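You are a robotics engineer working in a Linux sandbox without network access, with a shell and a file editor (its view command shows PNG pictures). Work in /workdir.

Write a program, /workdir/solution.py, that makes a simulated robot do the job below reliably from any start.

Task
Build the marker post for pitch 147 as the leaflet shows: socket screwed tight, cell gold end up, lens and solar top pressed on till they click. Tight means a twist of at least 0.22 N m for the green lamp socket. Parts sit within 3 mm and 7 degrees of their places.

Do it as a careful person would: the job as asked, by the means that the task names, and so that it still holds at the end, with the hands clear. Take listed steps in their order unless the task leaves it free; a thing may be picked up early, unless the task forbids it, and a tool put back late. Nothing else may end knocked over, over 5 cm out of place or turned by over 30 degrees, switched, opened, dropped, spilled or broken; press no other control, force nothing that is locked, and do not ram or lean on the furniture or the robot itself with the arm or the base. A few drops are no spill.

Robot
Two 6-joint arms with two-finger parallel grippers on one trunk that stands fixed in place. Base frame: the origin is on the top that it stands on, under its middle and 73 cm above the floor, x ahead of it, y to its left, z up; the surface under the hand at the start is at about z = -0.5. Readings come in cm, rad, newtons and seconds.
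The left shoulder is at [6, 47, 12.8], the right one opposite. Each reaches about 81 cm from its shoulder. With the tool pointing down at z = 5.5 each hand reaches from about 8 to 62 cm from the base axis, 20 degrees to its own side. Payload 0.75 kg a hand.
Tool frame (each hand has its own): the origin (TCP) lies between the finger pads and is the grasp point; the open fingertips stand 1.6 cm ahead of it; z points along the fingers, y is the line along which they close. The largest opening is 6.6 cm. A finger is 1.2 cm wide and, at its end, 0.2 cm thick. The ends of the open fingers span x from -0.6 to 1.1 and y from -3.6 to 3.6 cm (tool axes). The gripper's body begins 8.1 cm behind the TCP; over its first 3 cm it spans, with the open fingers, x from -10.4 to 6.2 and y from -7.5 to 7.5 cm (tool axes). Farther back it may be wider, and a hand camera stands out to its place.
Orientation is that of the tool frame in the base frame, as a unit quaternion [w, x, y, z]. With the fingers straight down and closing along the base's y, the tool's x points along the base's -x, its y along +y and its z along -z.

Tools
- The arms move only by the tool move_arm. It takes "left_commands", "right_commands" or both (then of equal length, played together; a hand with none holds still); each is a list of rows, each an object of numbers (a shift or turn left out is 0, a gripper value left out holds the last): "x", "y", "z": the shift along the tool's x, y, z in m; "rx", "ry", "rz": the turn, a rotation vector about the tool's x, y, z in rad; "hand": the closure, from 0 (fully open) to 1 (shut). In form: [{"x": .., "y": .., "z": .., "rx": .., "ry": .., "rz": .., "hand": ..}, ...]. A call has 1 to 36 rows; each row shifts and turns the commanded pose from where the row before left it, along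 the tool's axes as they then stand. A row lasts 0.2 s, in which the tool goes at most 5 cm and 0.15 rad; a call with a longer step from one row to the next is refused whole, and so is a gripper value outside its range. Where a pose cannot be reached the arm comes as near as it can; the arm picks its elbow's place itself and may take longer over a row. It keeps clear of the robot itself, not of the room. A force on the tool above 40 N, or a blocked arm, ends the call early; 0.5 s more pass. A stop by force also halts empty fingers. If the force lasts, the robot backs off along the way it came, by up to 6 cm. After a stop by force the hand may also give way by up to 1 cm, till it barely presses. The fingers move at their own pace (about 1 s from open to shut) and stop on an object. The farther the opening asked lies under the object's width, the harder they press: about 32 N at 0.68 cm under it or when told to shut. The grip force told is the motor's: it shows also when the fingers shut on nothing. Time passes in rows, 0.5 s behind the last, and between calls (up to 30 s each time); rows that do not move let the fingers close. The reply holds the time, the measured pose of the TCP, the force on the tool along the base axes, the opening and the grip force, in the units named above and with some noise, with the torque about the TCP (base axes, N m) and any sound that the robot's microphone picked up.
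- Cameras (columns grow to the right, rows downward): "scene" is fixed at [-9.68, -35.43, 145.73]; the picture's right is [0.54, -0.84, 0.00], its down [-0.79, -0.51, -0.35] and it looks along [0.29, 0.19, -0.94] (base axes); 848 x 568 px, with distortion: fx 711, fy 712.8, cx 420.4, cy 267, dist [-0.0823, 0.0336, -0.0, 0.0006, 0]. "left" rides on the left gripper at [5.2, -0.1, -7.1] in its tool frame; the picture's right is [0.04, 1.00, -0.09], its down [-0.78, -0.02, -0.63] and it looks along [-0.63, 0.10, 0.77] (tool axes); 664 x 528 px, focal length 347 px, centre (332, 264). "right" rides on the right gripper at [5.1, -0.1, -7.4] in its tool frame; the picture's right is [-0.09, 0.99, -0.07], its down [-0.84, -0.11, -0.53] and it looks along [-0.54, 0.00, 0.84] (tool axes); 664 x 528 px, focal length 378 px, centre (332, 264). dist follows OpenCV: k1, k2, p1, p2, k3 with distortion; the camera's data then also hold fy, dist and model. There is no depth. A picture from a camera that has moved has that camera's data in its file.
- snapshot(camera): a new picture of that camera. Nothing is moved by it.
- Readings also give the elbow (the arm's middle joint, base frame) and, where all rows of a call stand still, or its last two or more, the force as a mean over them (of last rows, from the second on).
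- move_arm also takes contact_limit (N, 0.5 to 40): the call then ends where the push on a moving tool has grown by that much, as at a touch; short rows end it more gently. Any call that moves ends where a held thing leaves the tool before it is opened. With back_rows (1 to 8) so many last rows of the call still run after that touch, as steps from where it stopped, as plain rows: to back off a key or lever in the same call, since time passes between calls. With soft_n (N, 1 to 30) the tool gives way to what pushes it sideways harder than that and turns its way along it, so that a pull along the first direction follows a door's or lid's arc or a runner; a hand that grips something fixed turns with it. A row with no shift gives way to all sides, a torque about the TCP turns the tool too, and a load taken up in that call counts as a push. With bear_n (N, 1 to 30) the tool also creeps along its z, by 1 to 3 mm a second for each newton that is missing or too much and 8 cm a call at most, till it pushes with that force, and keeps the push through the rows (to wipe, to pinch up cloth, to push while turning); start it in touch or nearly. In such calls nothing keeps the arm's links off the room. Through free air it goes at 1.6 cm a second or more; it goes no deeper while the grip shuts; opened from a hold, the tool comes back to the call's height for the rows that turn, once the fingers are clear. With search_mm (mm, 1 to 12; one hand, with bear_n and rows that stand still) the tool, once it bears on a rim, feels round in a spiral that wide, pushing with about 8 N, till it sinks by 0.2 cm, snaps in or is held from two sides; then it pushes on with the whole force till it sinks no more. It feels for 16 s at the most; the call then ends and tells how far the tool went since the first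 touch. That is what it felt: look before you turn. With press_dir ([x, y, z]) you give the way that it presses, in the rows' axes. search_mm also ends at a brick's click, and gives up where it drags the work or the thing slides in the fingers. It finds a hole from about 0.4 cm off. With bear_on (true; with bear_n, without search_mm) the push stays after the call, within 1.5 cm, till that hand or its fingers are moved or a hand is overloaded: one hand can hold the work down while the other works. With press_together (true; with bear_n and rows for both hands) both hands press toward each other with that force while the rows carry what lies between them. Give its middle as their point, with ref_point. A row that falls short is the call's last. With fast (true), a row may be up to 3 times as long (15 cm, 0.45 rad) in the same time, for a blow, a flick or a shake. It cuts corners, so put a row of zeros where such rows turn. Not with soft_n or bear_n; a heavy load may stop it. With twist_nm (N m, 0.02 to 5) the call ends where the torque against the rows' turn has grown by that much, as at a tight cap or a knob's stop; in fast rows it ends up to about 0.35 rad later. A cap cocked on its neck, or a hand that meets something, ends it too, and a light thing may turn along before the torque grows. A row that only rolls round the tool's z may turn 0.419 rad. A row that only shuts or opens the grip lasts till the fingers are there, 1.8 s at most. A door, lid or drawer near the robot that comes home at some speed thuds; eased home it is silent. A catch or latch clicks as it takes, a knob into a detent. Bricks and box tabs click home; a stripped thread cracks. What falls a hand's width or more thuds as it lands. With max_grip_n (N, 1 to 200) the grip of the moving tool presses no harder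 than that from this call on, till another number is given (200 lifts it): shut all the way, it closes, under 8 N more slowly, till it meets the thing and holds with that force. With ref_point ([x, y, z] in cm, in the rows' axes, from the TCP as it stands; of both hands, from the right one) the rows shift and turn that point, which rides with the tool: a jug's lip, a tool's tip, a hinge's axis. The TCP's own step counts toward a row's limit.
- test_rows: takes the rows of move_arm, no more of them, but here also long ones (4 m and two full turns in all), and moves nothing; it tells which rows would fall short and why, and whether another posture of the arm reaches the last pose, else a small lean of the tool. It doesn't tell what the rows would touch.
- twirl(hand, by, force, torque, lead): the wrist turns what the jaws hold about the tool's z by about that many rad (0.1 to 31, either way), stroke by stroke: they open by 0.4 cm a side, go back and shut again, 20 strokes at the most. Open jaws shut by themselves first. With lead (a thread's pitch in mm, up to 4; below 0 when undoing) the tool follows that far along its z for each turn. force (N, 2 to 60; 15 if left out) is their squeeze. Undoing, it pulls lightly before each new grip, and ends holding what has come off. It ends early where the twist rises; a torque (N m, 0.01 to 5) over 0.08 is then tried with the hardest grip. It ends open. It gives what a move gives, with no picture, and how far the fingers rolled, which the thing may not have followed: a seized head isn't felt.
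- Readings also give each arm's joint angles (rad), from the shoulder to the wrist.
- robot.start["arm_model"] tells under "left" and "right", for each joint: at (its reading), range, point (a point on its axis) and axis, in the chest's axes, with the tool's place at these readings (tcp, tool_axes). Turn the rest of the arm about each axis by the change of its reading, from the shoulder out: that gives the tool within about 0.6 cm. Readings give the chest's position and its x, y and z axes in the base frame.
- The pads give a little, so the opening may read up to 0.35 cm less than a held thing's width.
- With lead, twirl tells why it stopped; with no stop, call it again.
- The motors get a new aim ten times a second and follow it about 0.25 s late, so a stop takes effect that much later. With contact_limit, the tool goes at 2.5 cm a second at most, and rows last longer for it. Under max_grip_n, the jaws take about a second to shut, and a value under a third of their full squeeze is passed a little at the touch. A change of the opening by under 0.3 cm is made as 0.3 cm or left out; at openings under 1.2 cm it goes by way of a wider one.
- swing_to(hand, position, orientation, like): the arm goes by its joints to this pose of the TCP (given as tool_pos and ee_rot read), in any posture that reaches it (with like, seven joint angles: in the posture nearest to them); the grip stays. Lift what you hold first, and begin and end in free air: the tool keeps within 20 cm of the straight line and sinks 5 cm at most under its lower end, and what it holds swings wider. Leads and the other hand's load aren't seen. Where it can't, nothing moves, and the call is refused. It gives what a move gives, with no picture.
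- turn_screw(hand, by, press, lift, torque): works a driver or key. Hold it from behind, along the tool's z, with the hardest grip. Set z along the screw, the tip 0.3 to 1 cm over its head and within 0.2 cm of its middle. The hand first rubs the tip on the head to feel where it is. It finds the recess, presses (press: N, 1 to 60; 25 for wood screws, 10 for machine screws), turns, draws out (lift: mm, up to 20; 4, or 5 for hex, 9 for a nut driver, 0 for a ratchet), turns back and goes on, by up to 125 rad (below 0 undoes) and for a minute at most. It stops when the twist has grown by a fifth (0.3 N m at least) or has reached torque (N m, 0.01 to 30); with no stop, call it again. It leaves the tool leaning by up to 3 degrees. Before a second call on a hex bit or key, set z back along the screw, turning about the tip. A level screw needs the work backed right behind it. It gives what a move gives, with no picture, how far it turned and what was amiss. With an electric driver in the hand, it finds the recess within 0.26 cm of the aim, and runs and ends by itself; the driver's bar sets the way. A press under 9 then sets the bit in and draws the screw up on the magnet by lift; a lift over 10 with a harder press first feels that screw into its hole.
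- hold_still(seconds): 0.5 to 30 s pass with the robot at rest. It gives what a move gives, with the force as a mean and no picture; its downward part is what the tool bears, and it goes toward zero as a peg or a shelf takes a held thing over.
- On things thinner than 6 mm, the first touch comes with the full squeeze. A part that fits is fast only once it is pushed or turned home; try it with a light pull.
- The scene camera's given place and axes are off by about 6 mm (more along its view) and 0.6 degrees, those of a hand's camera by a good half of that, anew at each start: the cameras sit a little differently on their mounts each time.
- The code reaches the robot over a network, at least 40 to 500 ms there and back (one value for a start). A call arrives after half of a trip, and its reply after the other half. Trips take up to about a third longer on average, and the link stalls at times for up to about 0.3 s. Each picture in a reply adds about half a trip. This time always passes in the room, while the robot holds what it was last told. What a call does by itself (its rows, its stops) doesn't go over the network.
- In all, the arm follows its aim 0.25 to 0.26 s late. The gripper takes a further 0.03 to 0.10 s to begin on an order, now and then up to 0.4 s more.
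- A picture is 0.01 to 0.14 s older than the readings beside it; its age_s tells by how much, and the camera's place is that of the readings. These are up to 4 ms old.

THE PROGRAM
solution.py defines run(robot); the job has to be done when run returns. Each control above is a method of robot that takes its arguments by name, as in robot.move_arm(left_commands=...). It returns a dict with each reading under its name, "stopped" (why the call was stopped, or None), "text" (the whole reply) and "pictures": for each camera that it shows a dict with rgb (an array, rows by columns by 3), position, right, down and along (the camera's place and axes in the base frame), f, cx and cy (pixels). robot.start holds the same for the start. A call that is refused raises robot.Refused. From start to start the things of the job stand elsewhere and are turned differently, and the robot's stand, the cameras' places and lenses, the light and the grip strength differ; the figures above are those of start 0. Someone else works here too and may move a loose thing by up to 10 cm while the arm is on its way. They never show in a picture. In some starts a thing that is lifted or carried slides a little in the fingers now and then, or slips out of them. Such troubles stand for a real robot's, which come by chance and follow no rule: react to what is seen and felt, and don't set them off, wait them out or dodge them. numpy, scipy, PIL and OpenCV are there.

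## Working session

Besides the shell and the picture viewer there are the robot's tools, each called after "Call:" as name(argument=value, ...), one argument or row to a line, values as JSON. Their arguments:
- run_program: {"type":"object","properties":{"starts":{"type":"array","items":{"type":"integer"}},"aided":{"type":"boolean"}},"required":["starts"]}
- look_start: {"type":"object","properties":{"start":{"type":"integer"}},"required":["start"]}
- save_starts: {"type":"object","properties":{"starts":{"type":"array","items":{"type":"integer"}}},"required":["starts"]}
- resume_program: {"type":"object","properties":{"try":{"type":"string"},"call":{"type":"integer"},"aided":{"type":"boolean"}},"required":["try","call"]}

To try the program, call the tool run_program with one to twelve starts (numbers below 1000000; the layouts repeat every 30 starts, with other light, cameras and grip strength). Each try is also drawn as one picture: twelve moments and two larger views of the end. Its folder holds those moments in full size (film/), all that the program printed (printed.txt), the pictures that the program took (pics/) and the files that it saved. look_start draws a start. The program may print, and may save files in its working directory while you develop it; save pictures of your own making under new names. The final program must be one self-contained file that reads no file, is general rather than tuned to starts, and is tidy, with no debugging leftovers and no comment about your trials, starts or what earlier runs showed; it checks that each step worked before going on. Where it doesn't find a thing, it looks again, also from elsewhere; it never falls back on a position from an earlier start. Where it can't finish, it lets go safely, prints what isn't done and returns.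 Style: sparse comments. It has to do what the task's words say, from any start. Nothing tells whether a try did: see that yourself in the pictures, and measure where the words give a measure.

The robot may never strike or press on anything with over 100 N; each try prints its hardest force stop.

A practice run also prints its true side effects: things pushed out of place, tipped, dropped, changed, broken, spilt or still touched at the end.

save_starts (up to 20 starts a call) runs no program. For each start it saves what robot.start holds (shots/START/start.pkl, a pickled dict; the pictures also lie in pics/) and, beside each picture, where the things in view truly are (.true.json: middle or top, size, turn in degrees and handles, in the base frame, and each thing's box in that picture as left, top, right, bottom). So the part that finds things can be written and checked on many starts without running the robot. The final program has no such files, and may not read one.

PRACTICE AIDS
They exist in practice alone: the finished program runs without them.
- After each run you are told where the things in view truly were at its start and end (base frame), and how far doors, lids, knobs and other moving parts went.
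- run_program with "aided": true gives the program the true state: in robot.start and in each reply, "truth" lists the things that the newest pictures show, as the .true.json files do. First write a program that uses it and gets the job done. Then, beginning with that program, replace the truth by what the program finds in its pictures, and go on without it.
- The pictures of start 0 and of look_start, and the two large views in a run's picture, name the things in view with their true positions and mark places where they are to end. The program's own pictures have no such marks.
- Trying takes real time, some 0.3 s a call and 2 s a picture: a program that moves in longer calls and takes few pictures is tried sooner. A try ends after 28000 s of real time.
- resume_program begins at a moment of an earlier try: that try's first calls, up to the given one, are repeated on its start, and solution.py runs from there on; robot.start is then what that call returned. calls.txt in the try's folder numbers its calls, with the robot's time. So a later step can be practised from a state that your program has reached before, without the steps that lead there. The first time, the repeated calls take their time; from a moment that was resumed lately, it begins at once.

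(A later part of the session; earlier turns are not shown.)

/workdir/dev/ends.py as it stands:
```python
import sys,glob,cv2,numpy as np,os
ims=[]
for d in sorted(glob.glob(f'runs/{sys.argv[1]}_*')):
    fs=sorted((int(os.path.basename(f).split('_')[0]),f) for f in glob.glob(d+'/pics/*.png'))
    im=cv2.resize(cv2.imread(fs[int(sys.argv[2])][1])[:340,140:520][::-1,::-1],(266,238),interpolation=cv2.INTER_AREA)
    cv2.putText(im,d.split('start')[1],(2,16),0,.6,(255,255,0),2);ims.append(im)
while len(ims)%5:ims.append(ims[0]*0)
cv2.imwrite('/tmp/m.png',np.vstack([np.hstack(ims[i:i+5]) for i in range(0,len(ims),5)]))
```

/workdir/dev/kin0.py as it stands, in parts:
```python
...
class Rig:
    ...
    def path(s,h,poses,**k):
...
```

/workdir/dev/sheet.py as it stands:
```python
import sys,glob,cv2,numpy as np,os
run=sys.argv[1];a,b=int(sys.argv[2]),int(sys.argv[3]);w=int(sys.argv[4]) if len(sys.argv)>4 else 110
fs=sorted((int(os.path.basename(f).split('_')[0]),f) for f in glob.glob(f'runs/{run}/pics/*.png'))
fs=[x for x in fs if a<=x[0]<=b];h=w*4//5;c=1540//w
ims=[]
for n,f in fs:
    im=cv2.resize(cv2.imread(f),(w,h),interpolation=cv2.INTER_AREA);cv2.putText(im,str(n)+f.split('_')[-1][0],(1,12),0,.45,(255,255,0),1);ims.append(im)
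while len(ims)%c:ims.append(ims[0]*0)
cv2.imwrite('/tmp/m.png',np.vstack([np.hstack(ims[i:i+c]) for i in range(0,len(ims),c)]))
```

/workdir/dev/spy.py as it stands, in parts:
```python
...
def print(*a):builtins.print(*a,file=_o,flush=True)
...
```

Call:
run_program(
  starts=[52207,107722,348,340,339,324,341,305,358,323],
)

```text
start 52207: the program ran to its end; ended at 2171 s after 1206 calls; force stops 0; side effects: none; picture: runs/034_start52207/film.png
truly, at the start (base frame, cm): black post plinth middle [38.4, 31.9, 0.4], turned 112.0 degrees; yellow reflector band middle [42.5, -32.8, 0.1], turned -106.0 degrees; green number block middle [35.7, -51.4, 1.1], turned -51.0 degrees; blue number block middle [29.5, 13.9, 1.1], turned 161.0 degrees; red number block middle [37.9, 2.3, 1.1], turned 43.0 degrees; yellow reflector band middle [8.9, 23.6, 0.1], turned -166.0 degrees; white tent block middle [26.9, 5.8, 1.1], turned -170.0 degrees; grey cover plate middle [38.8, 15.2, 0.0], turned 16.0 degrees; purple lamp cell middle [47.9, -17.4, 1.9], turned 92.0 degrees; white light ring middle [18.1, -12.8, 0.3], turned 174.0 degrees; green lamp socket middle [27.9, -44.3, 1.0], turned 161.0 degrees; clear lamp lens middle [28.3, -26.6, 2.0], turned 63.0 degrees; black solar top middle [20.5, -5.7, 0.4], turned -80.0 degrees; marker post foot middle [33.4, -11.3, 10.2], turned -96.0 degrees; leaflet middle [64.8, 17.2, 11.9], turned -92.0 degrees
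truly, at the end (base frame, cm): black post plinth middle [33.5, -11.3, 3.7], turned 174.0 degrees; yellow reflector band middle [33.5, -11.3, 5.1], turned -96.0 degrees; green number block middle [33.4, -11.3, 7.1], turned 84.0 degrees; blue number block middle [33.4, -11.3, 10.1], turned -96.0 degrees; red number block middle [33.4, -11.3, 13.1], turned 84.0 degrees; yellow reflector band middle [33.4, -11.3, 15.2], turned 174.0 degrees; white tent block middle [33.4, -11.3, 17.2], turned -97.0 degrees; grey cover plate middle [33.4, -11.3, 19.2], turned 83.0 degrees; purple lamp cell middle [33.4, -11.2, 23.5], turned 81.0 degrees; white light ring middle [33.4, -11.2, 23.2], turned 122.0 degrees; green lamp socket middle [33.4, -11.3, 21.1], turned 42.0 degrees; clear lamp lens middle [33.4, -11.3, 24.1], turned 101.0 degrees; black solar top middle [33.4, -11.3, 26.8], turned -56.0 degrees
Trying again: the band is no longer where it was.
The marker post is built.

start 107722: the program ran to its end; ended at 2206 s after 1229 calls; force stops 0; side effects: none; picture: runs/034_start107722/film.png
truly, at the start (base frame, cm): black post plinth middle [12.9, 9.1, 0.1], turned 96.0 degrees; yellow reflector band middle [3.6, 22.4, -0.2], turned -104.0 degrees; green number block middle [47.8, -23.7, 0.8], turned -93.0 degrees; blue number block middle [12.9, -10.6, 0.8], turned 175.0 degrees; red number block middle [29.2, -7.1, 0.8], turned -83.0 degrees; yellow reflector band middle [21.4, 50.4, -0.2], turned 124.0 degrees; white tent block middle [45.9, 5.7, 0.8], turned 179.0 degrees; grey cover plate middle [16.8, -1.0, -0.3], turned -60.0 degrees; purple lamp cell middle [31.2, -14.6, 1.7], turned -140.0 degrees; white light ring middle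 [11.5, -20.1, 0.0], turned -153.0 degrees; green lamp socket middle [31.7, 31.2, 0.7], turned -107.0 degrees; clear lamp lens middle [33.7, 38.6, 1.8], turned 0.0 degrees; black solar top middle [34.2, -21.4, 0.1], turned 113.0 degrees; marker post foot middle [32.1, 11.3, 10.7], turned -93.0 degrees; leaflet middle [57.8, 37.0, 12.0], turned -91.0 degrees
truly, at the end (base frame, cm): black post plinth middle [32.2, 11.2, 3.6], turned -3.0 degrees; yellow reflector band middle [32.2, 11.2, 16.0], turned 176.0 degrees; green number block middle [32.2, 11.2, 7.4], turned -3.0 degrees; blue number block middle [32.2, 11.2, 10.6], turned 177.0 degrees; red number block middle [32.2, 11.2, 13.8], turned 177.0 degrees; yellow reflector band middle [32.1, 11.3, 5.1], turned 177.0 degrees; white tent block middle [32.1, 11.2, 18.2], turned 176.0 degrees; grey cover plate middle [32.1, 11.2, 20.3], turned 177.0 degrees; purple lamp cell middle [32.2, 11.2, 24.9], turned -112.0 degrees; white light ring middle [32.3, 11.3, 24.6], turned -112.0 degrees; green lamp socket middle [32.2, 11.2, 22.3], turned -45.0 degrees; clear lamp lens middle [32.2, 11.2, 25.6], turned -4.0 degrees; black solar top middle [32.2, 11.2, 28.4], turned -129.0 degrees
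Trying again: the plinth is no longer where it was.
The marker post is built.

start 348: the program ran to its end; ended at 2102 s after 1136 calls; force stops 0; side effects: none; picture: runs/034_start348/film.png
truly, at the start (base frame, cm): black post plinth middle [26.4, 39.8, 0.7], turned 126.0 degrees; yellow reflector band middle [34.8, -17.2, 0.4], turned -140.0 degrees; green number block middle [32.9, 24.3, 1.4], turned 84.0 degrees; blue number block middle [45.0, -28.3, 1.4], turned -164.0 degrees; red number block middle [17.8, -16.0, 1.4], turned -22.0 degrees; yellow reflector band middle [31.6, -8.2, 0.4], turned -179.0 degrees; white tent block middle [24.5, -24.8, 1.4], turned 46.0 degrees; grey cover plate middle [-7.5, 34.1, 0.3], turned 13.0 degrees; purple lamp cell middle [34.2, -2.6, 2.2], turned -93.0 degrees; white light ring middle [16.7, -32.0, 0.6], turned 156.0 degrees; green lamp socket middle [30.5, 12.6, 1.3], turned 31.0 degrees; clear lamp lens middle [20.0, 26.1, 2.3], turned 130.0 degrees; black solar top middle [9.6, 25.1, 0.7], turned -130.0 degrees; marker post foot middle [18.2, 7.3, 10.9], turned -91.0 degrees; leaflet middle [48.3, 41.4, 13.0], turned -86.0 degrees
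truly, at the end (base frame, cm): black post plinth middle [18.2, 7.3, 4.1], turned 179.0 degrees; yellow reflector band middle [18.2, 7.3, 16.0], turned 179.0 degrees; green number block middle [18.2, 7.3, 7.7], turned 89.0 degrees; blue number block middle [18.2, 7.4, 10.8], turned 179.0 degrees; red number block middle [18.1, 7.3, 13.9], turned -91.0 degrees; yellow reflector band middle [18.2, 7.3, 5.6], turned 179.0 degrees; white tent block middle [18.1, 7.3, 18.1], turned -2.0 degrees; grey cover plate middle [18.2, 7.3, 20.2], turned 179.0 degrees; purple lamp cell middle [18.2, 7.4, 24.6], turned -94.0 degrees; white light ring middle [18.3, 7.4, 24.3], turned -86.0 degrees; green lamp socket middle [18.2, 7.3, 22.1], turned -98.0 degrees; clear lamp lens middle [18.2, 7.3, 25.2], turned 84.0 degrees; black solar top middle [18.2, 7.3, 28.0], turned -177.0 degrees; leaflet middle [48.3, 41.4, 13.0], turned -86.0 degrees
Trying again: the green is no longer where it was.
The marker post is built.

start 340: the program ran to its end; ended at 2797 s after 1272 calls; force stops 0; side effects: none; picture: runs/034_start340/film.png
truly, at the start (base frame, cm): black post plinth middle [0.7, -14.6, 0.6], turned -61.0 degrees; yellow reflector band middle [29.5, 39.1, 0.3], turned 45.0 degrees; red number block middle [13.3, 18.8, 1.3], turned 169.0 degrees; blue number block middle [41.8, -8.6, 1.3], turned -115.0 degrees; green number block middle [35.8, 13.6, 1.3], turned -28.0 degrees; yellow reflector band middle [17.2, 26.3, 0.3], turned 1.0 degrees; white tent block middle [27.4, 23.3, 1.3], turned -177.0 degrees; grey cover plate middle [12.8, -27.3, 0.2], turned -48.0 degrees; purple lamp cell middle [40.7, 1.3, 2.1], turned -158.0 degrees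; white light ring middle [6.9, 14.9, 0.5], turned -171.0 degrees; green lamp socket middle [20.5, -11.4, 1.2], turned -73.0 degrees; clear lamp lens middle [26.1, -31.4, 2.2], turned 73.0 degrees; black solar top middle [27.0, -20.4, 0.6], turned 146.0 degrees; marker post foot middle [22.8, 4.3, 10.7], turned -90.0 degrees; leaflet middle [51.9, 26.8, 12.4], turned -88.0 degrees
truly, at the end (base frame, cm): black post plinth middle [22.8, 4.4, 3.9], turned 0.0 degrees; yellow reflector band middle [22.8, 4.4, 5.4], turned -89.0 degrees; red number block middle [22.7, 4.4, 7.5], turned -179.0 degrees; blue number block middle [22.8, 4.4, 10.6], turned -90.0 degrees; green number block middle [22.8, 4.3, 13.6], turned -90.0 degrees; yellow reflector band middle [22.8, 4.4, 15.7], turned -90.0 degrees; white tent block middle [22.7, 4.4, 17.8], turned -180.0 degrees; grey cover plate middle [22.8, 4.4, 19.9], turned 89.0 degrees; purple lamp cell middle [22.7, 4.3, 24.2], turned -159.0 degrees; white light ring middle [22.8, 4.4, 24.0], turned -173.0 degrees; green lamp socket middle [22.7, 4.4, 21.8], turned 149.0 degrees; clear lamp lens middle [22.7, 4.4, 24.9], turned 148.0 degrees; black solar top middle [22.7, 4.4, 27.7], turned 146.0 degrees
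Trying again: the left arm stopped: stopped in row 17 (left hand): the held thing left the tool; the commanded pose is now the measured one.
Trying again: the left arm stopped: stopped in row 13 (left hand): the held thing left the tool; the commanded pose is now the measured one.
The marker post is built.

start 339: the program ran to its end; ended at 2312 s after 1208 calls; force stops 0; side effects: none; picture: runs/034_start339/film.png
truly, at the start (base frame, cm): black post plinth middle [26.4, -39.7, 0.4], turned 23.0 degrees; yellow reflector band middle [48.8, -9.3, 0.1], turned 42.0 degrees; green number block middle [14.6, -13.2, 1.1], turned 179.0 degrees; blue number block middle [20.8, 29.8, 1.1], turned -51.0 degrees; red number block middle [45.0, 21.3, 1.1], turned -135.0 degrees; yellow reflector band middle [20.2, 13.3, 0.1], turned 176.0 degrees; white tent block middle [12.7, 2.3, 1.1], turned 99.0 degrees; grey cover plate middle [54.8, -17.2, 0.0], turned 94.0 degrees; purple lamp cell middle [48.7, 6.0, 1.9], turned -48.0 degrees; white light ring middle [35.3, 37.2, 0.3], turned 151.0 degrees; green lamp socket middle [35.2, -42.1, 1.0], turned -136.0 degrees; clear lamp lens middle [33.7, 14.9, 1.9], turned -90.0 degrees; black solar top middle [37.6, -19.5, 0.4], turned -138.0 degrees; marker post foot middle [31.2, -1.0, 10.1], turned -92.0 degrees; leaflet middle [63.0, 24.3, 13.0], turned -92.0 degrees
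truly, at the end (base frame, cm): black post plinth middle [31.1, -1.0, 3.6], turned 178.0 degrees; yellow reflector band middle [31.1, -1.1, 15.0], turned 177.0 degrees; green number block middle [31.2, -1.0, 7.1], turned -92.0 degrees; blue number block middle [31.2, -1.1, 10.0], turned 178.0 degrees; red number block middle [31.2, -1.1, 13.0], turned 87.0 degrees; yellow reflector band middle [31.2, -1.1, 5.0], turned 88.0 degrees; white tent block middle [31.2, -1.0, 17.0], turned 87.0 degrees; grey cover plate middle [31.2, -1.0, 19.0], turned 87.0 degrees; purple lamp cell middle [31.1, -1.0, 23.2], turned -53.0 degrees; white light ring middle [31.1, -1.0, 22.9], turned 132.0 degrees; green lamp socket middle [31.2, -1.1, 20.8], turned 111.0 degrees; clear lamp lens middle [31.2, -1.1, 23.8], turned -78.0 degrees; black solar top middle [31.2, -1.1, 26.5], turned -95.0 degrees
Trying again: the red is no longer where it was.
Trying again: the right arm stopped: stopped in row 5 (right hand): the held thing left the tool; the commanded pose is now the measured one.
The marker post is built.

start 324: the program ran to its end; ended at 2072 s after 1225 calls; force stops 0; side effects: none; picture: runs/034_start324/film.png
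truly, at the start (base frame, cm): black post plinth middle [46.9, 11.3, -0.1], turned -148.0 degrees; yellow reflector band middle [12.3, 4.3, -0.4], turned 83.0 degrees; green number block middle [39.5, 25.1, 0.7], turned 168.0 degrees; blue number block middle [43.3, -16.4, 0.7], turned -172.0 degrees; red number block middle [30.0, 22.9, 0.7], turned 61.0 degrees; yellow reflector band middle [56.1, -37.9, -0.4], turned -103.0 degrees; white tent block middle [36.2, 13.7, 0.7], turned -170.0 degrees; grey cover plate middle [9.7, 22.6, -0.5], turned 107.0 degrees; purple lamp cell middle [47.0, -32.9, 1.6], turned -94.0 degrees; white light ring middle [35.5, -23.2, -0.2], turned -60.0 degrees; green lamp socket middle [22.0, -30.0, 0.6], turned -35.0 degrees; clear lamp lens middle [29.5, -37.0, 1.7], turned 58.0 degrees; black solar top middle [42.7, 40.7, -0.1], turned -137.0 degrees; marker post foot middle [35.3, -0.1, 10.9], turned -82.0 degrees; leaflet middle [61.0, 21.6, 11.8], turned -83.0 degrees
truly, at the end (base frame, cm): black post plinth middle [35.3, 0.0, 3.6], turned -173.0 degrees; yellow reflector band middle [35.3, -0.1, 16.4], turned 98.0 degrees; green number block middle [35.3, -0.1, 7.4], turned -173.0 degrees; blue number block middle [35.3, -0.1, 10.8], turned -83.0 degrees; red number block middle [35.3, -0.1, 14.1], turned 97.0 degrees; yellow reflector band middle [35.3, -0.1, 5.2], turned -83.0 degrees; white tent block middle [35.3, -0.1, 18.7], turned -172.0 degrees; grey cover plate middle [35.3, -0.1, 20.9], turned -173.0 degrees; green lamp socket middle [35.3, -0.1, 23.0], turned -14.0 degrees; clear lamp lens middle [35.3, -0.1, 26.4], turned 52.0 degrees; black solar top middle [35.3, -0.1, 29.4], turned 157.0 degrees
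Trying again: the green is no longer where it was.
The marker post is built.

start 341: the program ran to its end; ended at 2369 s after 1261 calls; force stops 0; side effects: none; picture: runs/034_start341/film.png
truly, at the start (base frame, cm): black post plinth middle [42.1, -47.3, 0.2], turned 80.0 degrees; yellow reflector band middle [33.9, -33.1, -0.1], turned 36.0 degrees; green number block middle [43.7, 2.5, 0.9], turned 64.0 degrees; blue number block middle [29.1, -64.8, 0.9], turned 44.0 degrees; red number block middle [42.8, -27.3, 0.9], turned -20.0 degrees; yellow reflector band middle [15.1, 28.6, -0.1], turned -56.0 degrees; white tent block middle [27.7, 18.3, 0.9], turned -166.0 degrees; grey cover plate middle [34.4, 0.9, -0.2], turned 89.0 degrees; purple lamp cell middle [18.4, -18.0, 1.9], turned -109.0 degrees; white light ring middle [43.5, 22.4, 0.1], turned -121.0 degrees; green lamp socket middle [19.2, -12.4, 0.8], turned -3.0 degrees; clear lamp lens middle [11.8, 12.0, 1.9], turned -30.0 degrees; black solar top middle [29.1, -46.4, 0.2], turned -101.0 degrees; marker post foot middle [32.5, -15.8, 11.2], turned -113.0 degrees; leaflet middle [64.1, 13.3, 12.8], turned -103.0 degrees
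truly, at the end (base frame, cm): black post plinth middle [32.5, -15.8, 3.9], turned 67.0 degrees; yellow reflector band middle [32.5, -15.8, 5.4], turned -23.0 degrees; green number block middle [32.5, -15.8, 7.8], turned 157.0 degrees; red number block middle [32.4, -15.8, 14.5], turned -114.0 degrees; yellow reflector band middle [32.5, -15.7, 16.8], turned -23.0 degrees; white tent block middle [32.4, -15.7, 19.1], turned 156.0 degrees; grey cover plate middle [32.5, -15.8, 21.3], turned 157.0 degrees; purple lamp cell middle [32.4, -15.8, 26.2], turned -101.0 degrees; white light ring middle [32.4, -15.8, 25.9], turned 80.0 degrees; green lamp socket middle [32.5, -15.8, 23.4], turned 77.0 degrees; clear lamp lens middle [32.5, -15.8, 26.9], turned -54.0 degrees; black solar top middle [32.5, -15.8, 29.9], turned -93.0 degrees
Trying again: the green is no longer where it was.
The marker post is built.

start 305: the program ran to its end; ended at 2183 s after 1211 calls; force stops 0; side effects: none; picture: runs/034_start305/film.png
truly, at the start (base frame, cm): black post plinth middle [32.7, -21.3, 0.2], turned -62.0 degrees; yellow reflector band middle [18.4, -10.6, -0.1], turned 100.0 degrees; green number block middle [43.3, 18.4, 1.0], turned 57.0 degrees; blue number block middle [33.0, 19.4, 1.0], turned 177.0 degrees; red number block middle [58.2, -9.5, 1.0], turned -30.0 degrees; yellow reflector band middle [11.8, 8.7, -0.1], turned 95.0 degrees; white tent block middle [35.9, -36.8, 1.0], turned 23.0 degrees; grey cover plate middle [20.3, 41.2, -0.2], turned 131.0 degrees; purple lamp cell middle [27.7, -39.4, 1.8], turned 79.0 degrees; white light ring middle [48.5, -42.4, 0.1], turned 135.0 degrees; green lamp socket middle [46.8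, 0.0, 0.9], turned 125.0 degrees; clear lamp lens middle [18.1, 21.0, 1.9], turned 134.0 degrees; black solar top middle [28.2, 36.8, 0.2], turned 83.0 degrees; marker post foot middle [33.8, -4.2, 10.9], turned -84.0 degrees; leaflet middle [61.2, 26.2, 12.8], turned -83.0 degrees
truly, at the end (base frame, cm): black post plinth middle [33.9, -4.2, 3.8], turned 6.0 degrees; yellow reflector band middle [33.9, -4.2, 5.3], turned 97.0 degrees; green number block middle [33.9, -4.2, 7.6], turned -83.0 degrees; blue number block middle [33.8, -4.2, 10.8], turned -174.0 degrees; red number block middle [33.9, -4.2, 14.1], turned 6.0 degrees; yellow reflector band middle [33.9, -4.2, 16.3], turned 95.0 degrees; white tent block middle [33.9, -4.2, 18.6], turned -175.0 degrees; grey cover plate middle [33.8, -4.2, 20.7], turned -84.0 degrees; purple lamp cell middle [33.8, -4.2, 25.4], turned 67.0 degrees; white light ring middle [33.8, -4.2, 25.1], turned -145.0 degrees; green lamp socket middle [33.8, -4.2, 22.8], turned -123.0 degrees; clear lamp lens middle [33.8, -4.2, 26.1], turned 107.0 degrees; black solar top middle [33.8, -4.2, 29.0], turned -67.0 degrees
Trying again: the left arm stopped: stopped in row 16 (left hand): the held thing left the tool; the commanded pose is now the measured one.
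Trying again: the top is no longer where it was.
The marker post is built.

start 358: the program ran to its end; ended at 2238 s after 1183 calls; force stops 0; side effects: none; picture: runs/034_start358/film.png
truly, at the start (base frame, cm): black post plinth middle [28.1, 29.3, 0.4], turned -168.0 degrees; yellow reflector band middle [52.2, 10.1, 0.1], turned -173.0 degrees; red number block middle [16.1, 12.1, 1.1], turned 17.0 degrees; blue number block middle [35.0, 42.5, 1.1], turned 80.0 degrees; green number block middle [19.5, 30.1, 1.1], turned 133.0 degrees; yellow reflector band middle [57.2, -8.9, 0.1], turned -112.0 degrees; white tent block middle [12.9, -17.8, 1.1], turned 132.0 degrees; grey cover plate middle [52.0, -1.3, 0.0], turned -164.0 degrees; purple lamp cell middle [33.0, -23.3, 2.0], turned -39.0 degrees; white light ring middle [33.3, -16.1, 0.3], turned 28.0 degrees; green lamp socket middle [32.9, -8.6, 1.0], turned 7.0 degrees; clear lamp lens middle [42.4, -14.7, 2.1], turned -8.0 degrees; marker post foot middle [34.6, 4.4, 10.9], turned -85.0 degrees; leaflet middle [52.0, 41.8, 13.3], turned -93.0 degrees
truly, at the end (base frame, cm): black post plinth middle [34.7, 4.3, 3.9], turned 95.0 degrees; yellow reflector band middle [34.7, 4.3, 16.2], turned 94.0 degrees; red number block middle [34.6, 4.4, 7.6], turned 98.0 degrees; blue number block middle [34.6, 4.4, 10.8], turned 8.0 degrees; green number block middle [34.6, 4.4, 14.0], turned -172.0 degrees; yellow reflector band middle [34.6, 4.3, 5.4], turned -84.0 degrees; white tent block middle [34.7, 4.4, 18.4], turned -176.0 degrees; grey cover plate middle [34.7, 4.3, 20.5], turned -175.0 degrees; white light ring middle [34.7, 4.3, 24.8], turned 33.0 degrees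; green lamp socket middle [34.6, 4.4, 22.5], turned 154.0 degrees; clear lamp lens middle [34.6, 4.4, 25.7], turned 32.0 degrees; black solar top middle [34.6, 4.4, 28.6], turned -97.0 degrees; leaflet middle [52.0, 41.8, 13.3], turned -93.0 degrees
Trying again: the blue is no longer where it was.
The marker post is built.

start 323: the program ran to its end; ended at 2703 s after 1313 calls; force stops 0; side effects: none; picture: runs/034_start323/film.png
truly, at the start (base frame, cm): black post plinth middle [18.5, -12.0, 0.5], turned 28.0 degrees; yellow reflector band middle [11.5, 10.2, 0.2], turned -91.0 degrees; green number block middle [38.4, 17.4, 1.2], turned -123.0 degrees; blue number block middle [44.9, 1.0, 1.2], turned -23.0 degrees; red number block middle [22.7, -28.8, 1.2], turned 86.0 degrees; yellow reflector band middle [19.5, 23.6, 0.2], turned 117.0 degrees; white tent block middle [13.5, 1.9, 1.2], turned -90.0 degrees; grey cover plate middle [57.6, -23.1, 0.2], turned 92.0 degrees; purple lamp cell middle [47.8, -40.2, 2.0], turned 79.0 degrees; white light ring middle [21.1, -38.5, 0.4], turned 112.0 degrees; green lamp socket middle [5.7, 30.0, 1.1], turned 33.0 degrees; clear lamp lens middle [40.7, 7.1, 2.1], turned -104.0 degrees; black solar top middle [53.5, -42.6, 0.5], turned -63.0 degrees; leaflet middle [61.5, 12.0, 12.4], turned -85.0 degrees
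truly, at the end (base frame, cm): black post plinth middle [32.8, -6.7, 3.8], turned 100.0 degrees; yellow reflector band middle [32.8, -6.8, 5.2], turned 10.0 degrees; green number block middle [32.8, -6.8, 7.2], turned -79.0 degrees; blue number block middle [32.7, -6.8, 10.2], turned -169.0 degrees; red number block middle [32.7, -6.7, 13.1], turned 100.0 degrees; yellow reflector band middle [32.7, -6.7, 15.2], turned 10.0 degrees; white tent block middle [32.8, -6.7, 17.2], turned -170.0 degrees; grey cover plate middle [32.8, -6.7, 19.1], turned 100.0 degrees; purple lamp cell middle [32.8, -6.7, 23.4], turned 90.0 degrees; white light ring middle [32.7, -6.6, 23.1], turned -117.0 degrees; green lamp socket middle [32.8, -6.7, 21.0], turned 68.0 degrees; clear lamp lens middle [32.8, -6.7, 24.0], turned -65.0 degrees; black solar top middle [32.8, -6.7, 26.7], turned 22.0 degrees
Trying again: the blue is no longer where it was.
Trying again: the left arm stopped: stopped in row 7 (left hand): the held thing left the tool; the commanded pose is now the measured one.
Trying again: the right arm stopped: stopped in row 7 (right hand): the held thing left the tool; the commanded pose is now the measured one.
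The marker post is built.
```

```bash
cd /workdir && cmp solution.py /tmp/final_v3.py && echo same && python3 -c "
print([s%30 for s in (210002,321008,432014,543017,654020,765026,876029,987006,150013,260992)])"; ls runs | grep -E "start(210002|321008|432014|543017|654020|765026|876029|987006|150013|260992)$"; free -m | head -2
```

```text
same
[2, 8, 14, 17, 20, 26, 29, 6, 13, 22]
               total        used        free      shared  buff/cache   available
Mem:            3984         352        3672          13         168        3632
```

Call:
run_program(
  starts=[210002,321008,432014,543017,654020,765026,876029,987006,150013,260992],
)

```text
start 210002: the program ran to its end; ended at 2183 s after 1222 calls; force stops 0; side effects: none; picture: runs/035_start210002/film.png
truly, at the start (base frame, cm): black post plinth middle [42.2, 21.4, -0.1], turned -117.0 degrees; yellow reflector band middle [56.4, -22.2, -0.4], turned -94.0 degrees; green number block middle [43.1, -20.4, 0.6], turned 1.0 degrees; blue number block middle [32.9, -22.3, 0.6], turned -20.0 degrees; red number block middle [50.0, -2.7, 0.6], turned -129.0 degrees; yellow reflector band middle [35.3, 40.0, -0.4], turned 111.0 degrees; white tent block middle [27.6, 31.4, 0.6], turned -45.0 degrees; grey cover plate middle [47.3, -33.5, -0.5], turned 164.0 degrees; purple lamp cell middle [21.0, 5.6, 1.5], turned 114.0 degrees; white light ring middle [22.8, -3.1, -0.2], turned 43.0 degrees; green lamp socket middle [20.1, -35.1, 0.5], turned 16.0 degrees; clear lamp lens middle [29.0, 12.9, 1.5], turned 9.0 degrees; black solar top middle [34.9, 25.3, -0.1], turned 97.0 degrees; marker post foot middle [33.9, 0.8, 10.1], turned -84.0 degrees; leaflet middle [59.9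, 38.4, 13.2], turned -81.0 degrees
truly, at the end (base frame, cm): black post plinth middle [33.9, 0.8, 3.3], turned 6.0 degrees; yellow reflector band middle [33.9, 0.7, 4.8], turned -85.0 degrees; green number block middle [33.9, 0.7, 6.9], turned 96.0 degrees; blue number block middle [33.9, 0.8, 10.0], turned 5.0 degrees; red number block middle [33.9, 0.7, 13.1], turned -174.0 degrees; yellow reflector band middle [33.9, 0.8, 15.2], turned 6.0 degrees; white tent block middle [33.9, 0.8, 17.4], turned -175.0 degrees; grey cover plate middle [33.9, 0.8, 19.4], turned -85.0 degrees; purple lamp cell middle [33.9, 0.7, 23.8], turned 164.0 degrees; white light ring middle [34.0, 0.7, 23.6], turned 32.0 degrees; green lamp socket middle [33.9, 0.8, 21.3], turned 118.0 degrees; clear lamp lens middle [33.9, 0.8, 24.5], turned -16.0 degrees; black solar top middle [33.9, 0.8, 27.3], turned 43.0 degrees
The marker post is built.

start 321008: the program ran to its end; ended at 2260 s after 1174 calls; force stops 0; side effects: none; picture: runs/035_start321008/film.png
truly, at the start (base frame, cm): yellow reflector band middle [31.8, 26.2, 0.2], turned 59.0 degrees; green number block middle [47.6, -6.0, 1.2], turned -98.0 degrees; blue number block middle [18.0, 9.9, 1.2], turned -150.0 degrees; red number block middle [19.7, -6.6, 1.2], turned 150.0 degrees; yellow reflector band middle [41.8, -37.2, 0.2], turned -178.0 degrees; white tent block middle [41.2, 20.3, 1.2], turned -39.0 degrees; grey cover plate middle [50.5, -15.8, 0.1], turned 179.0 degrees; purple lamp cell middle [28.6, -30.3, 2.1], turned -5.0 degrees; white light ring middle [31.9, -24.4, 0.4], turned 166.0 degrees; green lamp socket middle [29.6, -49.0, 1.1], turned -80.0 degrees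; clear lamp lens middle [51.5, 26.0, 2.2], turned 141.0 degrees; black solar top middle [5.2, 17.1, 0.5], turned -139.0 degrees; marker post foot middle [34.6, -5.1, 11.1], turned -92.0 degrees; leaflet middle [66.2, 11.1, 13.4], turned -98.0 degrees
truly, at the end (base frame, cm): black post plinth middle [34.6, -5.1, 4.0], turned 178.0 degrees; yellow reflector band middle [34.6, -5.1, 16.4], turned 87.0 degrees; green number block middle [34.6, -5.1, 7.7], turned -93.0 degrees; blue number block middle [34.6, -5.1, 11.0], turned -92.0 degrees; red number block middle [34.6, -5.0, 14.2], turned 86.0 degrees; yellow reflector band middle [34.5, -5.1, 5.5], turned 178.0 degrees; white tent block middle [34.5, -5.0, 18.6], turned 177.0 degrees; grey cover plate middle [34.6, -5.0, 20.7], turned 177.0 degrees; purple lamp cell middle [34.5, -5.0, 25.3], turned 38.0 degrees; white light ring middle [34.5, -5.0, 25.0], turned -153.0 degrees; green lamp socket middle [34.6, -5.1, 22.7], turned -148.0 degrees; clear lamp lens middle [34.6, -5.1, 26.0], turned 81.0 degrees; black solar top middle [34.6, -5.1, 28.8], turned 174.0 degrees
The marker post is built.

start 432014: the program ran to its end; ended at 2308 s after 1154 calls; force stops 0; side effects: none; picture: runs/035_start432014/film.png
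truly, at the start (base frame, cm): black post plinth middle [18.0, 32.0, 0.0], turned -2.0 degrees; yellow reflector band middle [41.1, -49.8, -0.3], turned -179.0 degrees; green number block middle [41.4, 12.8, 0.7], turned 40.0 degrees; blue number block middle [32.1, -25.7, 0.7], turned 171.0 degrees; red number block middle [16.8, -23.4, 0.7], turned 179.0 degrees; yellow reflector band middle [28.9, 35.9, -0.3], turned -27.0 degrees; white tent block middle [56.0, -11.2, 0.7], turned -3.0 degrees; grey cover plate middle [55.0, -31.5, -0.4], turned 91.0 degrees; purple lamp cell middle [51.5, -5.4, 1.6], turned 168.0 degrees; white light ring middle [12.2, -1.4, -0.1], turned 110.0 degrees; green lamp socket middle [4.2, 12.7, 0.6], turned 151.0 degrees; clear lamp lens middle [32.9, 23.2, 1.7], turned 129.0 degrees; black solar top middle [42.9, -15.4, 0.0], turned 44.0 degrees; marker post foot middle [34.9, -3.4, 10.8], turned -81.0 degrees; leaflet middle [60.7, 32.2, 12.5], turned -85.0 degrees
truly, at the end (base frame, cm): black post plinth middle [34.9, -3.4, 3.6], turned 99.0 degrees; yellow reflector band middle [34.9, -3.4, 5.1], turned 8.0 degrees; green number block middle [34.9, -3.3, 7.4], turned 8.0 degrees; blue number block middle [34.8, -3.4, 10.7], turned -172.0 degrees; red number block middle [34.9, -3.4, 14.0], turned -82.0 degrees; yellow reflector band middle [34.8, -3.4, 16.2], turned 8.0 degrees; white tent block middle [34.9, -3.4, 18.5], turned 8.0 degrees; grey cover plate middle [34.9, -3.4, 20.7], turned 98.0 degrees; purple lamp cell middle [34.9, -3.4, 25.4], turned 159.0 degrees; white light ring middle [34.9, -3.5, 25.1], turned 42.0 degrees; green lamp socket middle [34.9, -3.4, 22.7], turned 41.0 degrees; clear lamp lens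 middle [34.9, -3.4, 26.1], turned 138.0 degrees; black solar top middle [34.9, -3.4, 29.0], turned 22.0 degrees
The marker post is built.

start 543017: the program ran to its end; ended at 2375 s after 1160 calls; force stops 0; side effects: none; picture: runs/035_start543017/film.png
truly, at the start (base frame, cm): black post plinth middle [31.7, 23.8, 0.8], turned 0.0 degrees; yellow reflector band middle [53.6, -8.5, 0.5], turned 117.0 degrees; red number block middle [15.0, -3.0, 1.5], turned 89.0 degrees; blue number block middle [37.9, -19.0, 1.5], turned -169.0 degrees; green number block middle [6.7, 14.1, 1.5], turned -3.0 degrees; yellow reflector band middle [16.5, 11.3, 0.5], turned 165.0 degrees; white tent block middle [46.3, 14.8, 1.5], turned -149.0 degrees; grey cover plate middle [22.6, 25.1, 0.4], turned -21.0 degrees; purple lamp cell middle [48.5, -11.3, 2.3], turned -139.0 degrees; white light ring middle [25.1, -20.9, 0.7], turned 84.0 degrees; green lamp socket middle [56.6, -31.4, 1.4], turned 143.0 degrees; clear lamp lens middle [26.2, -27.6, 2.4], turned 12.0 degrees; black solar top middle [34.7, -25.9, 0.8], turned -86.0 degrees; marker post foot middle [31.8, -0.6, 10.7], turned -77.0 degrees; leaflet middle [46.4, 42.1, 13.5], turned -79.0 degrees
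truly, at the end (base frame, cm): black post plinth middle [31.7, -0.8, 4.1], turned -77.0 degrees; yellow reflector band middle [31.7, -0.8, 5.5], turned 103.0 degrees; red number block middle [31.7, -0.8, 7.6], turned 103.0 degrees; blue number block middle [31.7, -0.8, 10.7], turned -78.0 degrees; green number block middle [31.7, -0.8, 13.7], turned 103.0 degrees; yellow reflector band middle [31.7, -0.7, 15.8], turned -167.0 degrees; white tent block middle [31.8, -0.8, 17.9], turned 103.0 degrees; grey cover plate middle [31.7, -0.7, 19.8], turned -78.0 degrees; purple lamp cell middle [31.7, -0.7, 24.2], turned -98.0 degrees; white light ring middle [31.7, -0.7, 23.9], turned 138.0 degrees; green lamp socket middle [31.7, -0.8, 21.7], turned -113.0 degrees; clear lamp lens middle [31.7, -0.8, 24.8], turned 51.0 degrees; black solar top middle [31.7, -0.8, 27.5], turned -31.0 degrees; leaflet middle [46.4, 42.1, 13.5], turned -79.0 degrees
The marker post is built.

start 654020: the program ran to its end; ended at 2240 s after 1190 calls; force stops 1, the hardest at 40 N; side effects: none; picture: runs/035_start654020/film.png
truly, at the start (base frame, cm): black post plinth middle [41.6, 30.3, 0.3], turned -89.0 degrees; yellow reflector band middle [46.8, -0.2, 0.0], turned 74.0 degrees; green number block middle [20.8, 26.1, 1.0], turned 57.0 degrees; blue number block middle [14.7, 17.3, 1.0], turned -88.0 degrees; red number block middle [41.8, 20.9, 1.0], turned 87.0 degrees; yellow reflector band middle [29.8, 49.5, 0.0], turned -166.0 degrees; white tent block middle [26.9, 18.6, 1.0], turned 166.0 degrees; grey cover plate middle [5.0, 30.8, -0.1], turned 32.0 degrees; purple lamp cell middle [43.9, -14.5, 1.9], turned -47.0 degrees; white light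 ring middle [44.1, -35.8, 0.2], turned -95.0 degrees; green lamp socket middle [21.9, -5.0, 0.9], turned 93.0 degrees; clear lamp lens middle [40.8, -24.3, 2.0], turned -67.0 degrees; black solar top middle [19.5, -15.6, 0.3], turned 89.0 degrees; marker post foot middle [33.3, 2.3, 11.2], turned -90.0 degrees; leaflet middle [64.4, 29.1, 13.7], turned -90.0 degrees
truly, at the end (base frame, cm): black post plinth middle [33.3, 2.4, 3.9], turned 180.0 degrees; yellow reflector band middle [33.3, 2.4, 16.7], turned 89.0 degrees; green number block middle [33.3, 2.4, 7.8], turned 89.0 degrees; blue number block middle [33.2, 2.4, 11.1], turned 179.0 degrees; red number block middle [33.3, 2.4, 14.5], turned 89.0 degrees; yellow reflector band middle [33.3, 2.4, 5.5], turned 179.0 degrees; white tent block middle [33.3, 2.4, 19.0], turned 89.0 degrees; grey cover plate middle [33.3, 2.5, 21.2], turned -92.0 degrees; purple lamp cell middle [33.2, 2.5, 26.0], turned -6.0 degrees; white light ring middle [33.2, 2.4, 25.7], turned -84.0 degrees; green lamp socket middle [33.3, 2.5, 23.3], turned 30.0 degrees; clear lamp lens middle [33.3, 2.5, 26.7], turned -62.0 degrees; black solar top middle [33.3, 2.5, 29.7], turned 102.0 degrees
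Trying again: the left arm stopped: stopped in row 1 (left hand): the force on the tool passed its limit at 40 N (the readings are from after the stop); the commanded pose is now the measured one.
The marker post is built.

start 765026: the program ran to its end; ended at 2261 s after 1228 calls; force stops 0; side effects: none; picture: runs/035_start765026/film.png
truly, at the start (base frame, cm): black post plinth middle [18.1, -0.7, 0.7], turned 114.0 degrees; yellow reflector band middle [34.6, 10.5, 0.4], turned -43.0 degrees; red number block middle [9.9, 17.5, 1.4], turned -133.0 degrees; blue number block middle [46.3, -37.6, 1.4], turned 109.0 degrees; green number block middle [48.1, 5.7, 1.4], turned 84.0 degrees; yellow reflector band middle [28.2, -36.0, 0.4], turned 4.0 degrees; white tent block middle [44.4, 22.6, 1.4], turned -120.0 degrees; grey cover plate middle [24.9, -23.3, 0.3], turned -91.0 degrees; purple lamp cell middle [18.3, -17.9, 2.2], turned 158.0 degrees; white light ring middle [33.8, 19.0, 0.6], turned 124.0 degrees; green lamp socket middle [42.6, -29.4, 1.3], turned -130.0 degrees; clear lamp lens middle [34.6, 31.3, 2.3], turned -93.0 degrees; black solar top middle [38.5, -22.4, 0.7], turned -143.0 degrees; marker post foot middle [35.3, -5.4, 10.7], turned -98.0 degrees; leaflet middle [67.2, 24.1, 13.2], turned -92.0 degrees
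truly, at the end (base frame, cm): black post plinth middle [35.3, -5.6, 4.0], turned 82.0 degrees; yellow reflector band middle [35.3, -5.5, 5.5], turned -8.0 degrees; red number block middle [35.2, -5.5, 7.6], turned 83.0 degrees; blue number block middle [35.2, -5.6, 10.6], turned -98.0 degrees; green number block middle [35.2, -5.5, 13.7], turned 82.0 degrees; yellow reflector band middle [35.2, -5.5, 15.8], turned -9.0 degrees; white tent block middle [35.2, -5.5, 17.9], turned -100.0 degrees; grey cover plate middle [35.2, -5.5, 19.9], turned -98.0 degrees; purple lamp cell middle [35.3, -5.5, 24.3], turned 119.0 degrees; white light ring middle [35.2, -5.5, 24.0], turned 145.0 degrees; green lamp socket middle [35.2, -5.5, 21.8], turned 110.0 degrees; clear lamp lens middle [35.2, -5.5, 24.9], turned -146.0 degrees; black solar top middle [35.2, -5.5, 27.7], turned -95.0 degrees
Trying again: the band is no longer where it was.
Trying again: the right arm stopped: stopped in row 8 (right hand): the held thing left the tool; the commanded pose is now the measured one.
The marker post is built.

start 876029: the program ran to its end; ended at 2036 s after 1135 calls; force stops 0; side effects: none; picture: runs/035_start876029/film.png
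truly, at the start (base frame, cm): black post plinth middle [52.3, 34.2, 0.5], turned -159.0 degrees; yellow reflector band middle [28.8, 33.5, 0.2], turned 33.0 degrees; green number block middle [51.9, 42.9, 1.2], turned -94.0 degrees; blue number block middle [50.3, 17.5, 1.2], turned 50.0 degrees; red number block middle [20.0, -14.7, 1.2], turned 31.0 degrees; yellow reflector band middle [39.0, -38.7, 0.2], turned 60.0 degrees; white tent block middle [29.3, 52.4, 1.2], turned -132.0 degrees; grey cover plate middle [50.1, -16.4, 0.1], turned 43.0 degrees; purple lamp cell middle [33.2, -32.2, 2.1], turned -23.0 degrees; white light ring middle [26.8, -10.2, 0.4], turned -26.0 degrees; green lamp socket middle [14.6, 6.2, 1.1], turned -43.0 degrees; clear lamp lens middle [5.0, -17.1, 2.2], turned -115.0 degrees; black solar top middle [16.2, 36.5, 0.5], turned -68.0 degrees
truly, at the end (base frame, cm): black post plinth middle [36.1, 6.0, 4.0], turned 91.0 degrees; yellow reflector band middle [36.1, 6.0, 5.5], turned -89.0 degrees; green number block middle [36.1, 6.0, 7.7], turned -90.0 degrees; blue number block middle [36.1, 6.0, 10.8], turned 90.0 degrees; red number block middle [36.1, 6.0, 14.0], turned -1.0 degrees; yellow reflector band middle [36.1, 6.1, 16.1], turned 90.0 degrees; white tent block middle [36.1, 6.0, 18.3], turned 179.0 degrees; grey cover plate middle [36.0, 6.1, 20.4], turned 179.0 degrees; purple lamp cell middle [36.1, 6.0, 24.9], turned -11.0 degrees; white light ring middle [36.1, 5.9, 24.6], turned -28.0 degrees; green lamp socket middle [36.1, 6.0, 22.4], turned 4.0 degrees; clear lamp lens middle [36.1, 6.0, 25.6], turned -86.0 degrees; black solar top middle [36.1, 6.0, 28.4], turned 52.0 degrees
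The marker post is built.

start 987006: the program ran to its end; ended at 2166 s after 1195 calls; force stops 0; side effects: none; picture: runs/035_start987006/film.png
truly, at the start (base frame, cm): black post plinth middle [35.2, 22.3, 0.3], turned 59.0 degrees; yellow reflector band middle [0.9, 28.3, 0.0], turned -47.0 degrees; green number block middle [37.8, 11.4, 1.0], turned -120.0 degrees; blue number block middle [39.3, -25.4, 1.0], turned -165.0 degrees; red number block middle [28.0, 41.2, 1.0], turned 130.0 degrees; yellow reflector band middle [18.0, 14.9, 0.0], turned -149.0 degrees; white tent block middle [47.9, 3.2, 1.0], turned 160.0 degrees; grey cover plate middle [14.9, 22.8, -0.1], turned 12.0 degrees; purple lamp cell middle [-0.2, -18.6, 1.8], turned -158.0 degrees; white light ring middle [45.3, -31.9, 0.2], turned -146.0 degrees; green lamp socket middle [14.2, -21.8, 0.9], turned -167.0 degrees; clear lamp lens middle [26.8, 23.1, 1.9], turned 12.0 degrees; black solar top middle [40.1, -7.3, 0.3], turned 28.0 degrees; marker post foot middle [25.8, 1.8, 10.3], turned -76.0 degrees; leaflet middle [49.7, 33.5, 11.9], turned -76.0 degrees
truly, at the end (base frame, cm): black post plinth middle [25.8, 1.8, 3.6], turned 14.0 degrees; yellow reflector band middle [25.9, 1.9, 15.4], turned -167.0 degrees; green number block middle [25.8, 1.9, 7.2], turned -77.0 degrees; blue number block middle [25.8, 1.9, 10.2], turned -167.0 degrees; red number block middle [25.8, 1.8, 13.3], turned -77.0 degrees; yellow reflector band middle [25.8, 1.8, 5.1], turned -76.0 degrees; white tent block middle [25.8, 1.9, 17.5], turned -167.0 degrees; grey cover plate middle [25.8, 1.8, 19.5], turned 13.0 degrees; purple lamp cell middle [25.8, 1.9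, 23.8], turned -160.0 degrees; white light ring middle [25.8, 1.9, 23.6], turned -59.0 degrees; green lamp socket middle [25.8, 1.8, 21.4], turned 152.0 degrees; clear lamp lens middle [25.8, 1.8, 24.5], turned 25.0 degrees; black solar top middle [25.8, 1.8, 27.2], turned 27.0 degrees; leaflet middle [49.7, 33.5, 11.9], turned -76.0 degrees
The marker post is built.

start 150013: the program ran to its end; ended at 2116 s after 1184 calls; force stops 0; side effects: none; picture: runs/035_start150013/film.png
truly, at the start (base frame, cm): black post plinth middle [6.9, -17.7, 0.3], turned -8.0 degrees; yellow reflector band middle [44.9, 1.7, 0.0], turned 45.0 degrees; green number block middle [4.0, -30.7, 1.0], turned 1.0 degrees; blue number block middle [62.5, -15.6, 1.0], turned -67.0 degrees; red number block middle [42.3, 36.4, 1.0], turned -3.0 degrees; yellow reflector band middle [25.0, 53.3, 0.0], turned -65.0 degrees; white tent block middle [45.0, 12.5, 1.0], turned -64.0 degrees; grey cover plate middle [32.5, 43.6, -0.1], turned 79.0 degrees; purple lamp cell middle [32.5, -9.5, 1.9], turned -13.0 degrees; white light ring middle [19.2, -5.7, 0.2], turned 50.0 degrees; green lamp socket middle [30.9, -17.2, 0.9], turned -60.0 degrees; clear lamp lens middle [32.9, 27.4, 1.9], turned -74.0 degrees; black solar top middle [22.5, 34.3, 0.3], turned 117.0 degrees; marker post foot middle [31.2, 7.5, 10.9], turned -89.0 degrees; leaflet middle [62.3, 37.7, 12.0], turned -87.0 degrees
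truly, at the end (base frame, cm): black post plinth middle [31.2, 7.5, 3.8], turned 0.0 degrees; yellow reflector band middle [31.2, 7.6, 5.3], turned 1.0 degrees; green number block middle [31.1, 7.5, 7.5], turned -180.0 degrees; blue number block middle [31.2, 7.5, 10.8], turned 1.0 degrees; white light ring middle [31.3, 7.6, 24.9], turned 36.0 degrees; clear lamp lens middle [31.2, 7.6, 25.9], turned -75.0 degrees; black solar top middle [31.2, 7.6, 28.8], turned 177.0 degrees
The marker post is built.

start 260992: the program ran to its end; ended at 2379 s after 1266 calls; force stops 0; side effects: none; picture: runs/035_start260992/film.png
truly, at the start (base frame, cm): black post plinth middle [12.9, 9.1, 0.1], turned 96.0 degrees; yellow reflector band middle [3.6, 22.4, -0.2], turned -104.0 degrees; green number block middle [47.8, -23.7, 0.8], turned -93.0 degrees; blue number block middle [12.9, -10.6, 0.8], turned 175.0 degrees; red number block middle [29.2, -7.1, 0.8], turned -83.0 degrees; yellow reflector band middle [21.4, 50.4, -0.2], turned 124.0 degrees; white tent block middle [45.9, 5.7, 0.8], turned 179.0 degrees; grey cover plate middle [16.8, -1.0, -0.3], turned -60.0 degrees; purple lamp cell middle [31.2, -14.6, 1.7], turned -140.0 degrees; white light ring middle [11.5, -20.1, 0.0], turned -153.0 degrees; green lamp socket middle [31.7, 31.2, 0.7], turned -107.0 degrees; clear lamp lens middle [33.7, 38.6, 1.8], turned 0.0 degrees; black solar top middle [34.2, -21.4, 0.1], turned 113.0 degrees; marker post foot middle [32.1, 11.3, 10.7], turned -93.0 degrees; leaflet middle [57.8, 37.0, 12.0], turned -91.0 degrees
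truly, at the end (base frame, cm): black post plinth middle [32.1, 11.3, 3.6], turned -93.0 degrees; yellow reflector band middle [32.1, 11.3, 16.0], turned 177.0 degrees; green number block middle [32.1, 11.3, 7.4], turned -3.0 degrees; blue number block middle [32.1, 11.3, 10.6], turned 177.0 degrees; red number block middle [32.1, 11.3, 13.8], turned 177.0 degrees; yellow reflector band middle [32.1, 11.3, 5.1], turned 177.0 degrees; white tent block middle [32.0, 11.3, 18.2], turned 177.0 degrees; grey cover plate middle [32.0, 11.3, 20.3], turned 175.0 degrees; purple lamp cell middle [32.1, 11.3, 24.9], turned -114.0 degrees; white light ring middle [32.1, 11.2, 24.6], turned -122.0 degrees; green lamp socket middle [32.1, 11.4, 22.3], turned -45.0 degrees; clear lamp lens middle [32.1, 11.4, 25.6], turned -14.0 degrees; black solar top middle [32.1, 11.4, 28.4], turned -144.0 degrees
Trying again: the band is no longer where it was.
The marker post is built.
```

```bash
cd /workdir && python3 dev/ends.py 034 -10 && cp /tmp/m.png /tmp/a.png && python3 dev/ends.py 035 -10 && python3 -c "
import cv2,numpy as np
cv2.imwrite('/tmp/cells.png',cv2.resize(np.vstack([cv2.imread('/tmp/a.png'),cv2.imread('/tmp/m.png')]),None,fx=.7,fy=.7,interpolation=cv2.INTER_AREA))" && python3 dev/sheet.py 035_start654020 160 1400 96; grep snapshot runs/035_start654020/calls.txt | tail -22 | awk '{printf $1" "}'
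```

```text
971 975 986 995 998 1008 1013 1019 1023 1030 1037 1082 1116 1125 1128 1138 1143 1148 1151 1157 1161 1183 
```

View /tmp/cells.png

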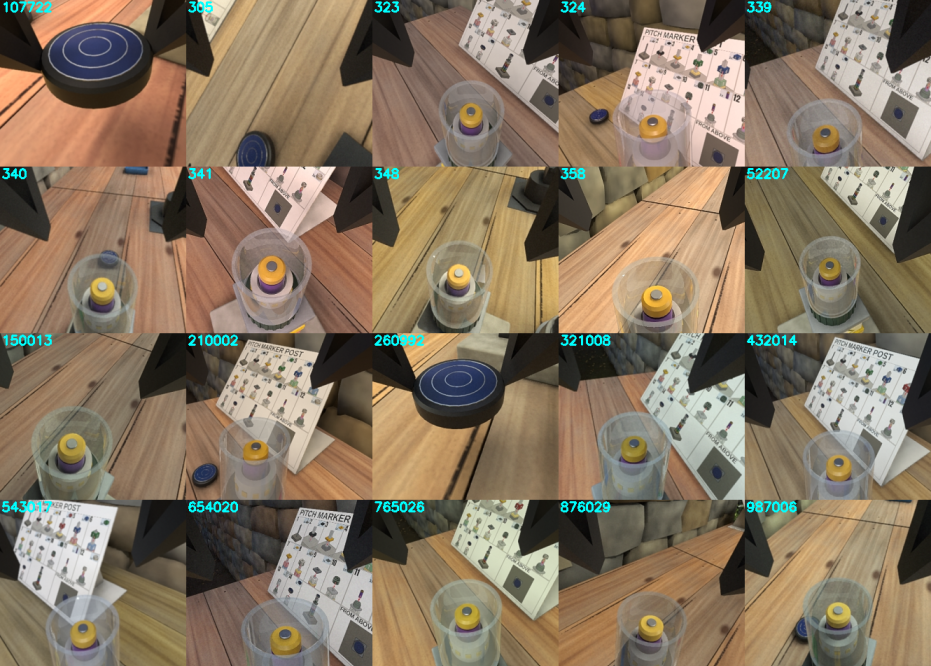

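View /tmp/m.png

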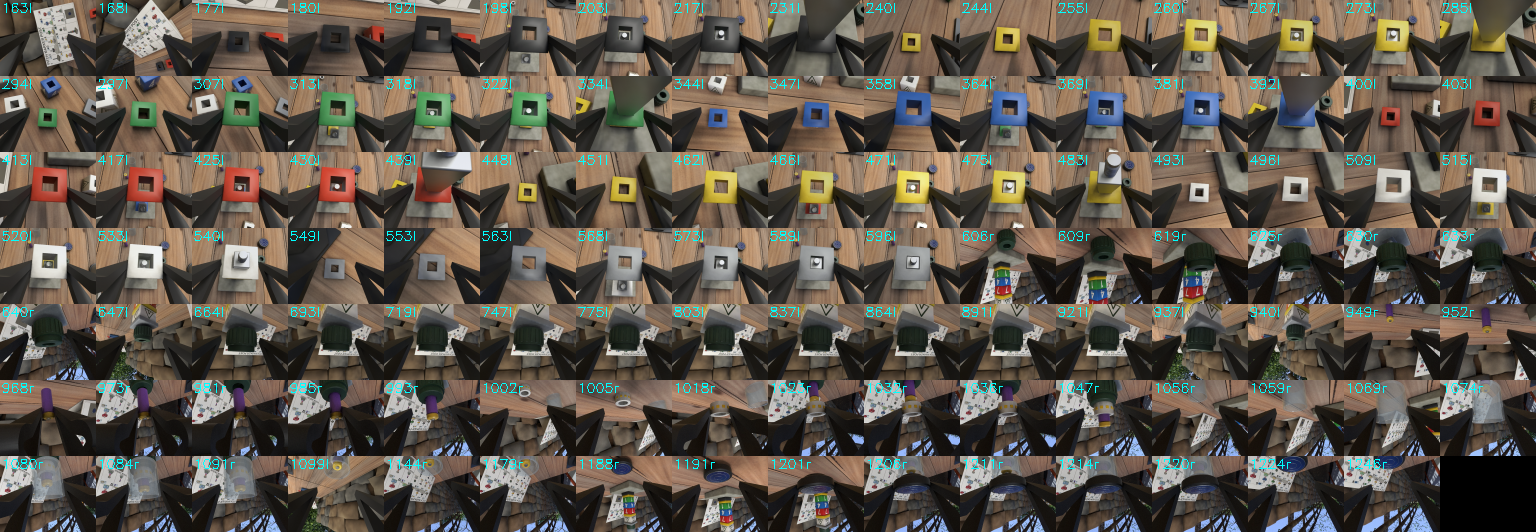

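```bash
cd /workdir && python3 - <<'EOF'
import glob,cv2,numpy as np,os
rows=[]
for d,ix in (('034_start107722',range(-19,-13)),('035_start260992',range(-19,-13)),('034_start305',range(-32,-20,2))):
    fs=sorted((int(os.path.basename(f).split('_')[0]),f) for f in glob.glob(f'runs/{d}/pics/*.png'))
    rows.append(np.hstack([cv2.resize(cv2.imread(fs[i][1])[:340,140:520][::-1,::-1],(133,119),interpolation=cv2.INTER_AREA) for i in ix]))
cv2.imwrite('/tmp/m.png',np.vstack(rows))
EOF
cmp solution.py runs/035_start260992/solution.py && echo tested-file; grep -cE "open\(|truth|pickle|imwrite|^\s*log\(" solution.py
```

```text
tested-file
0
```

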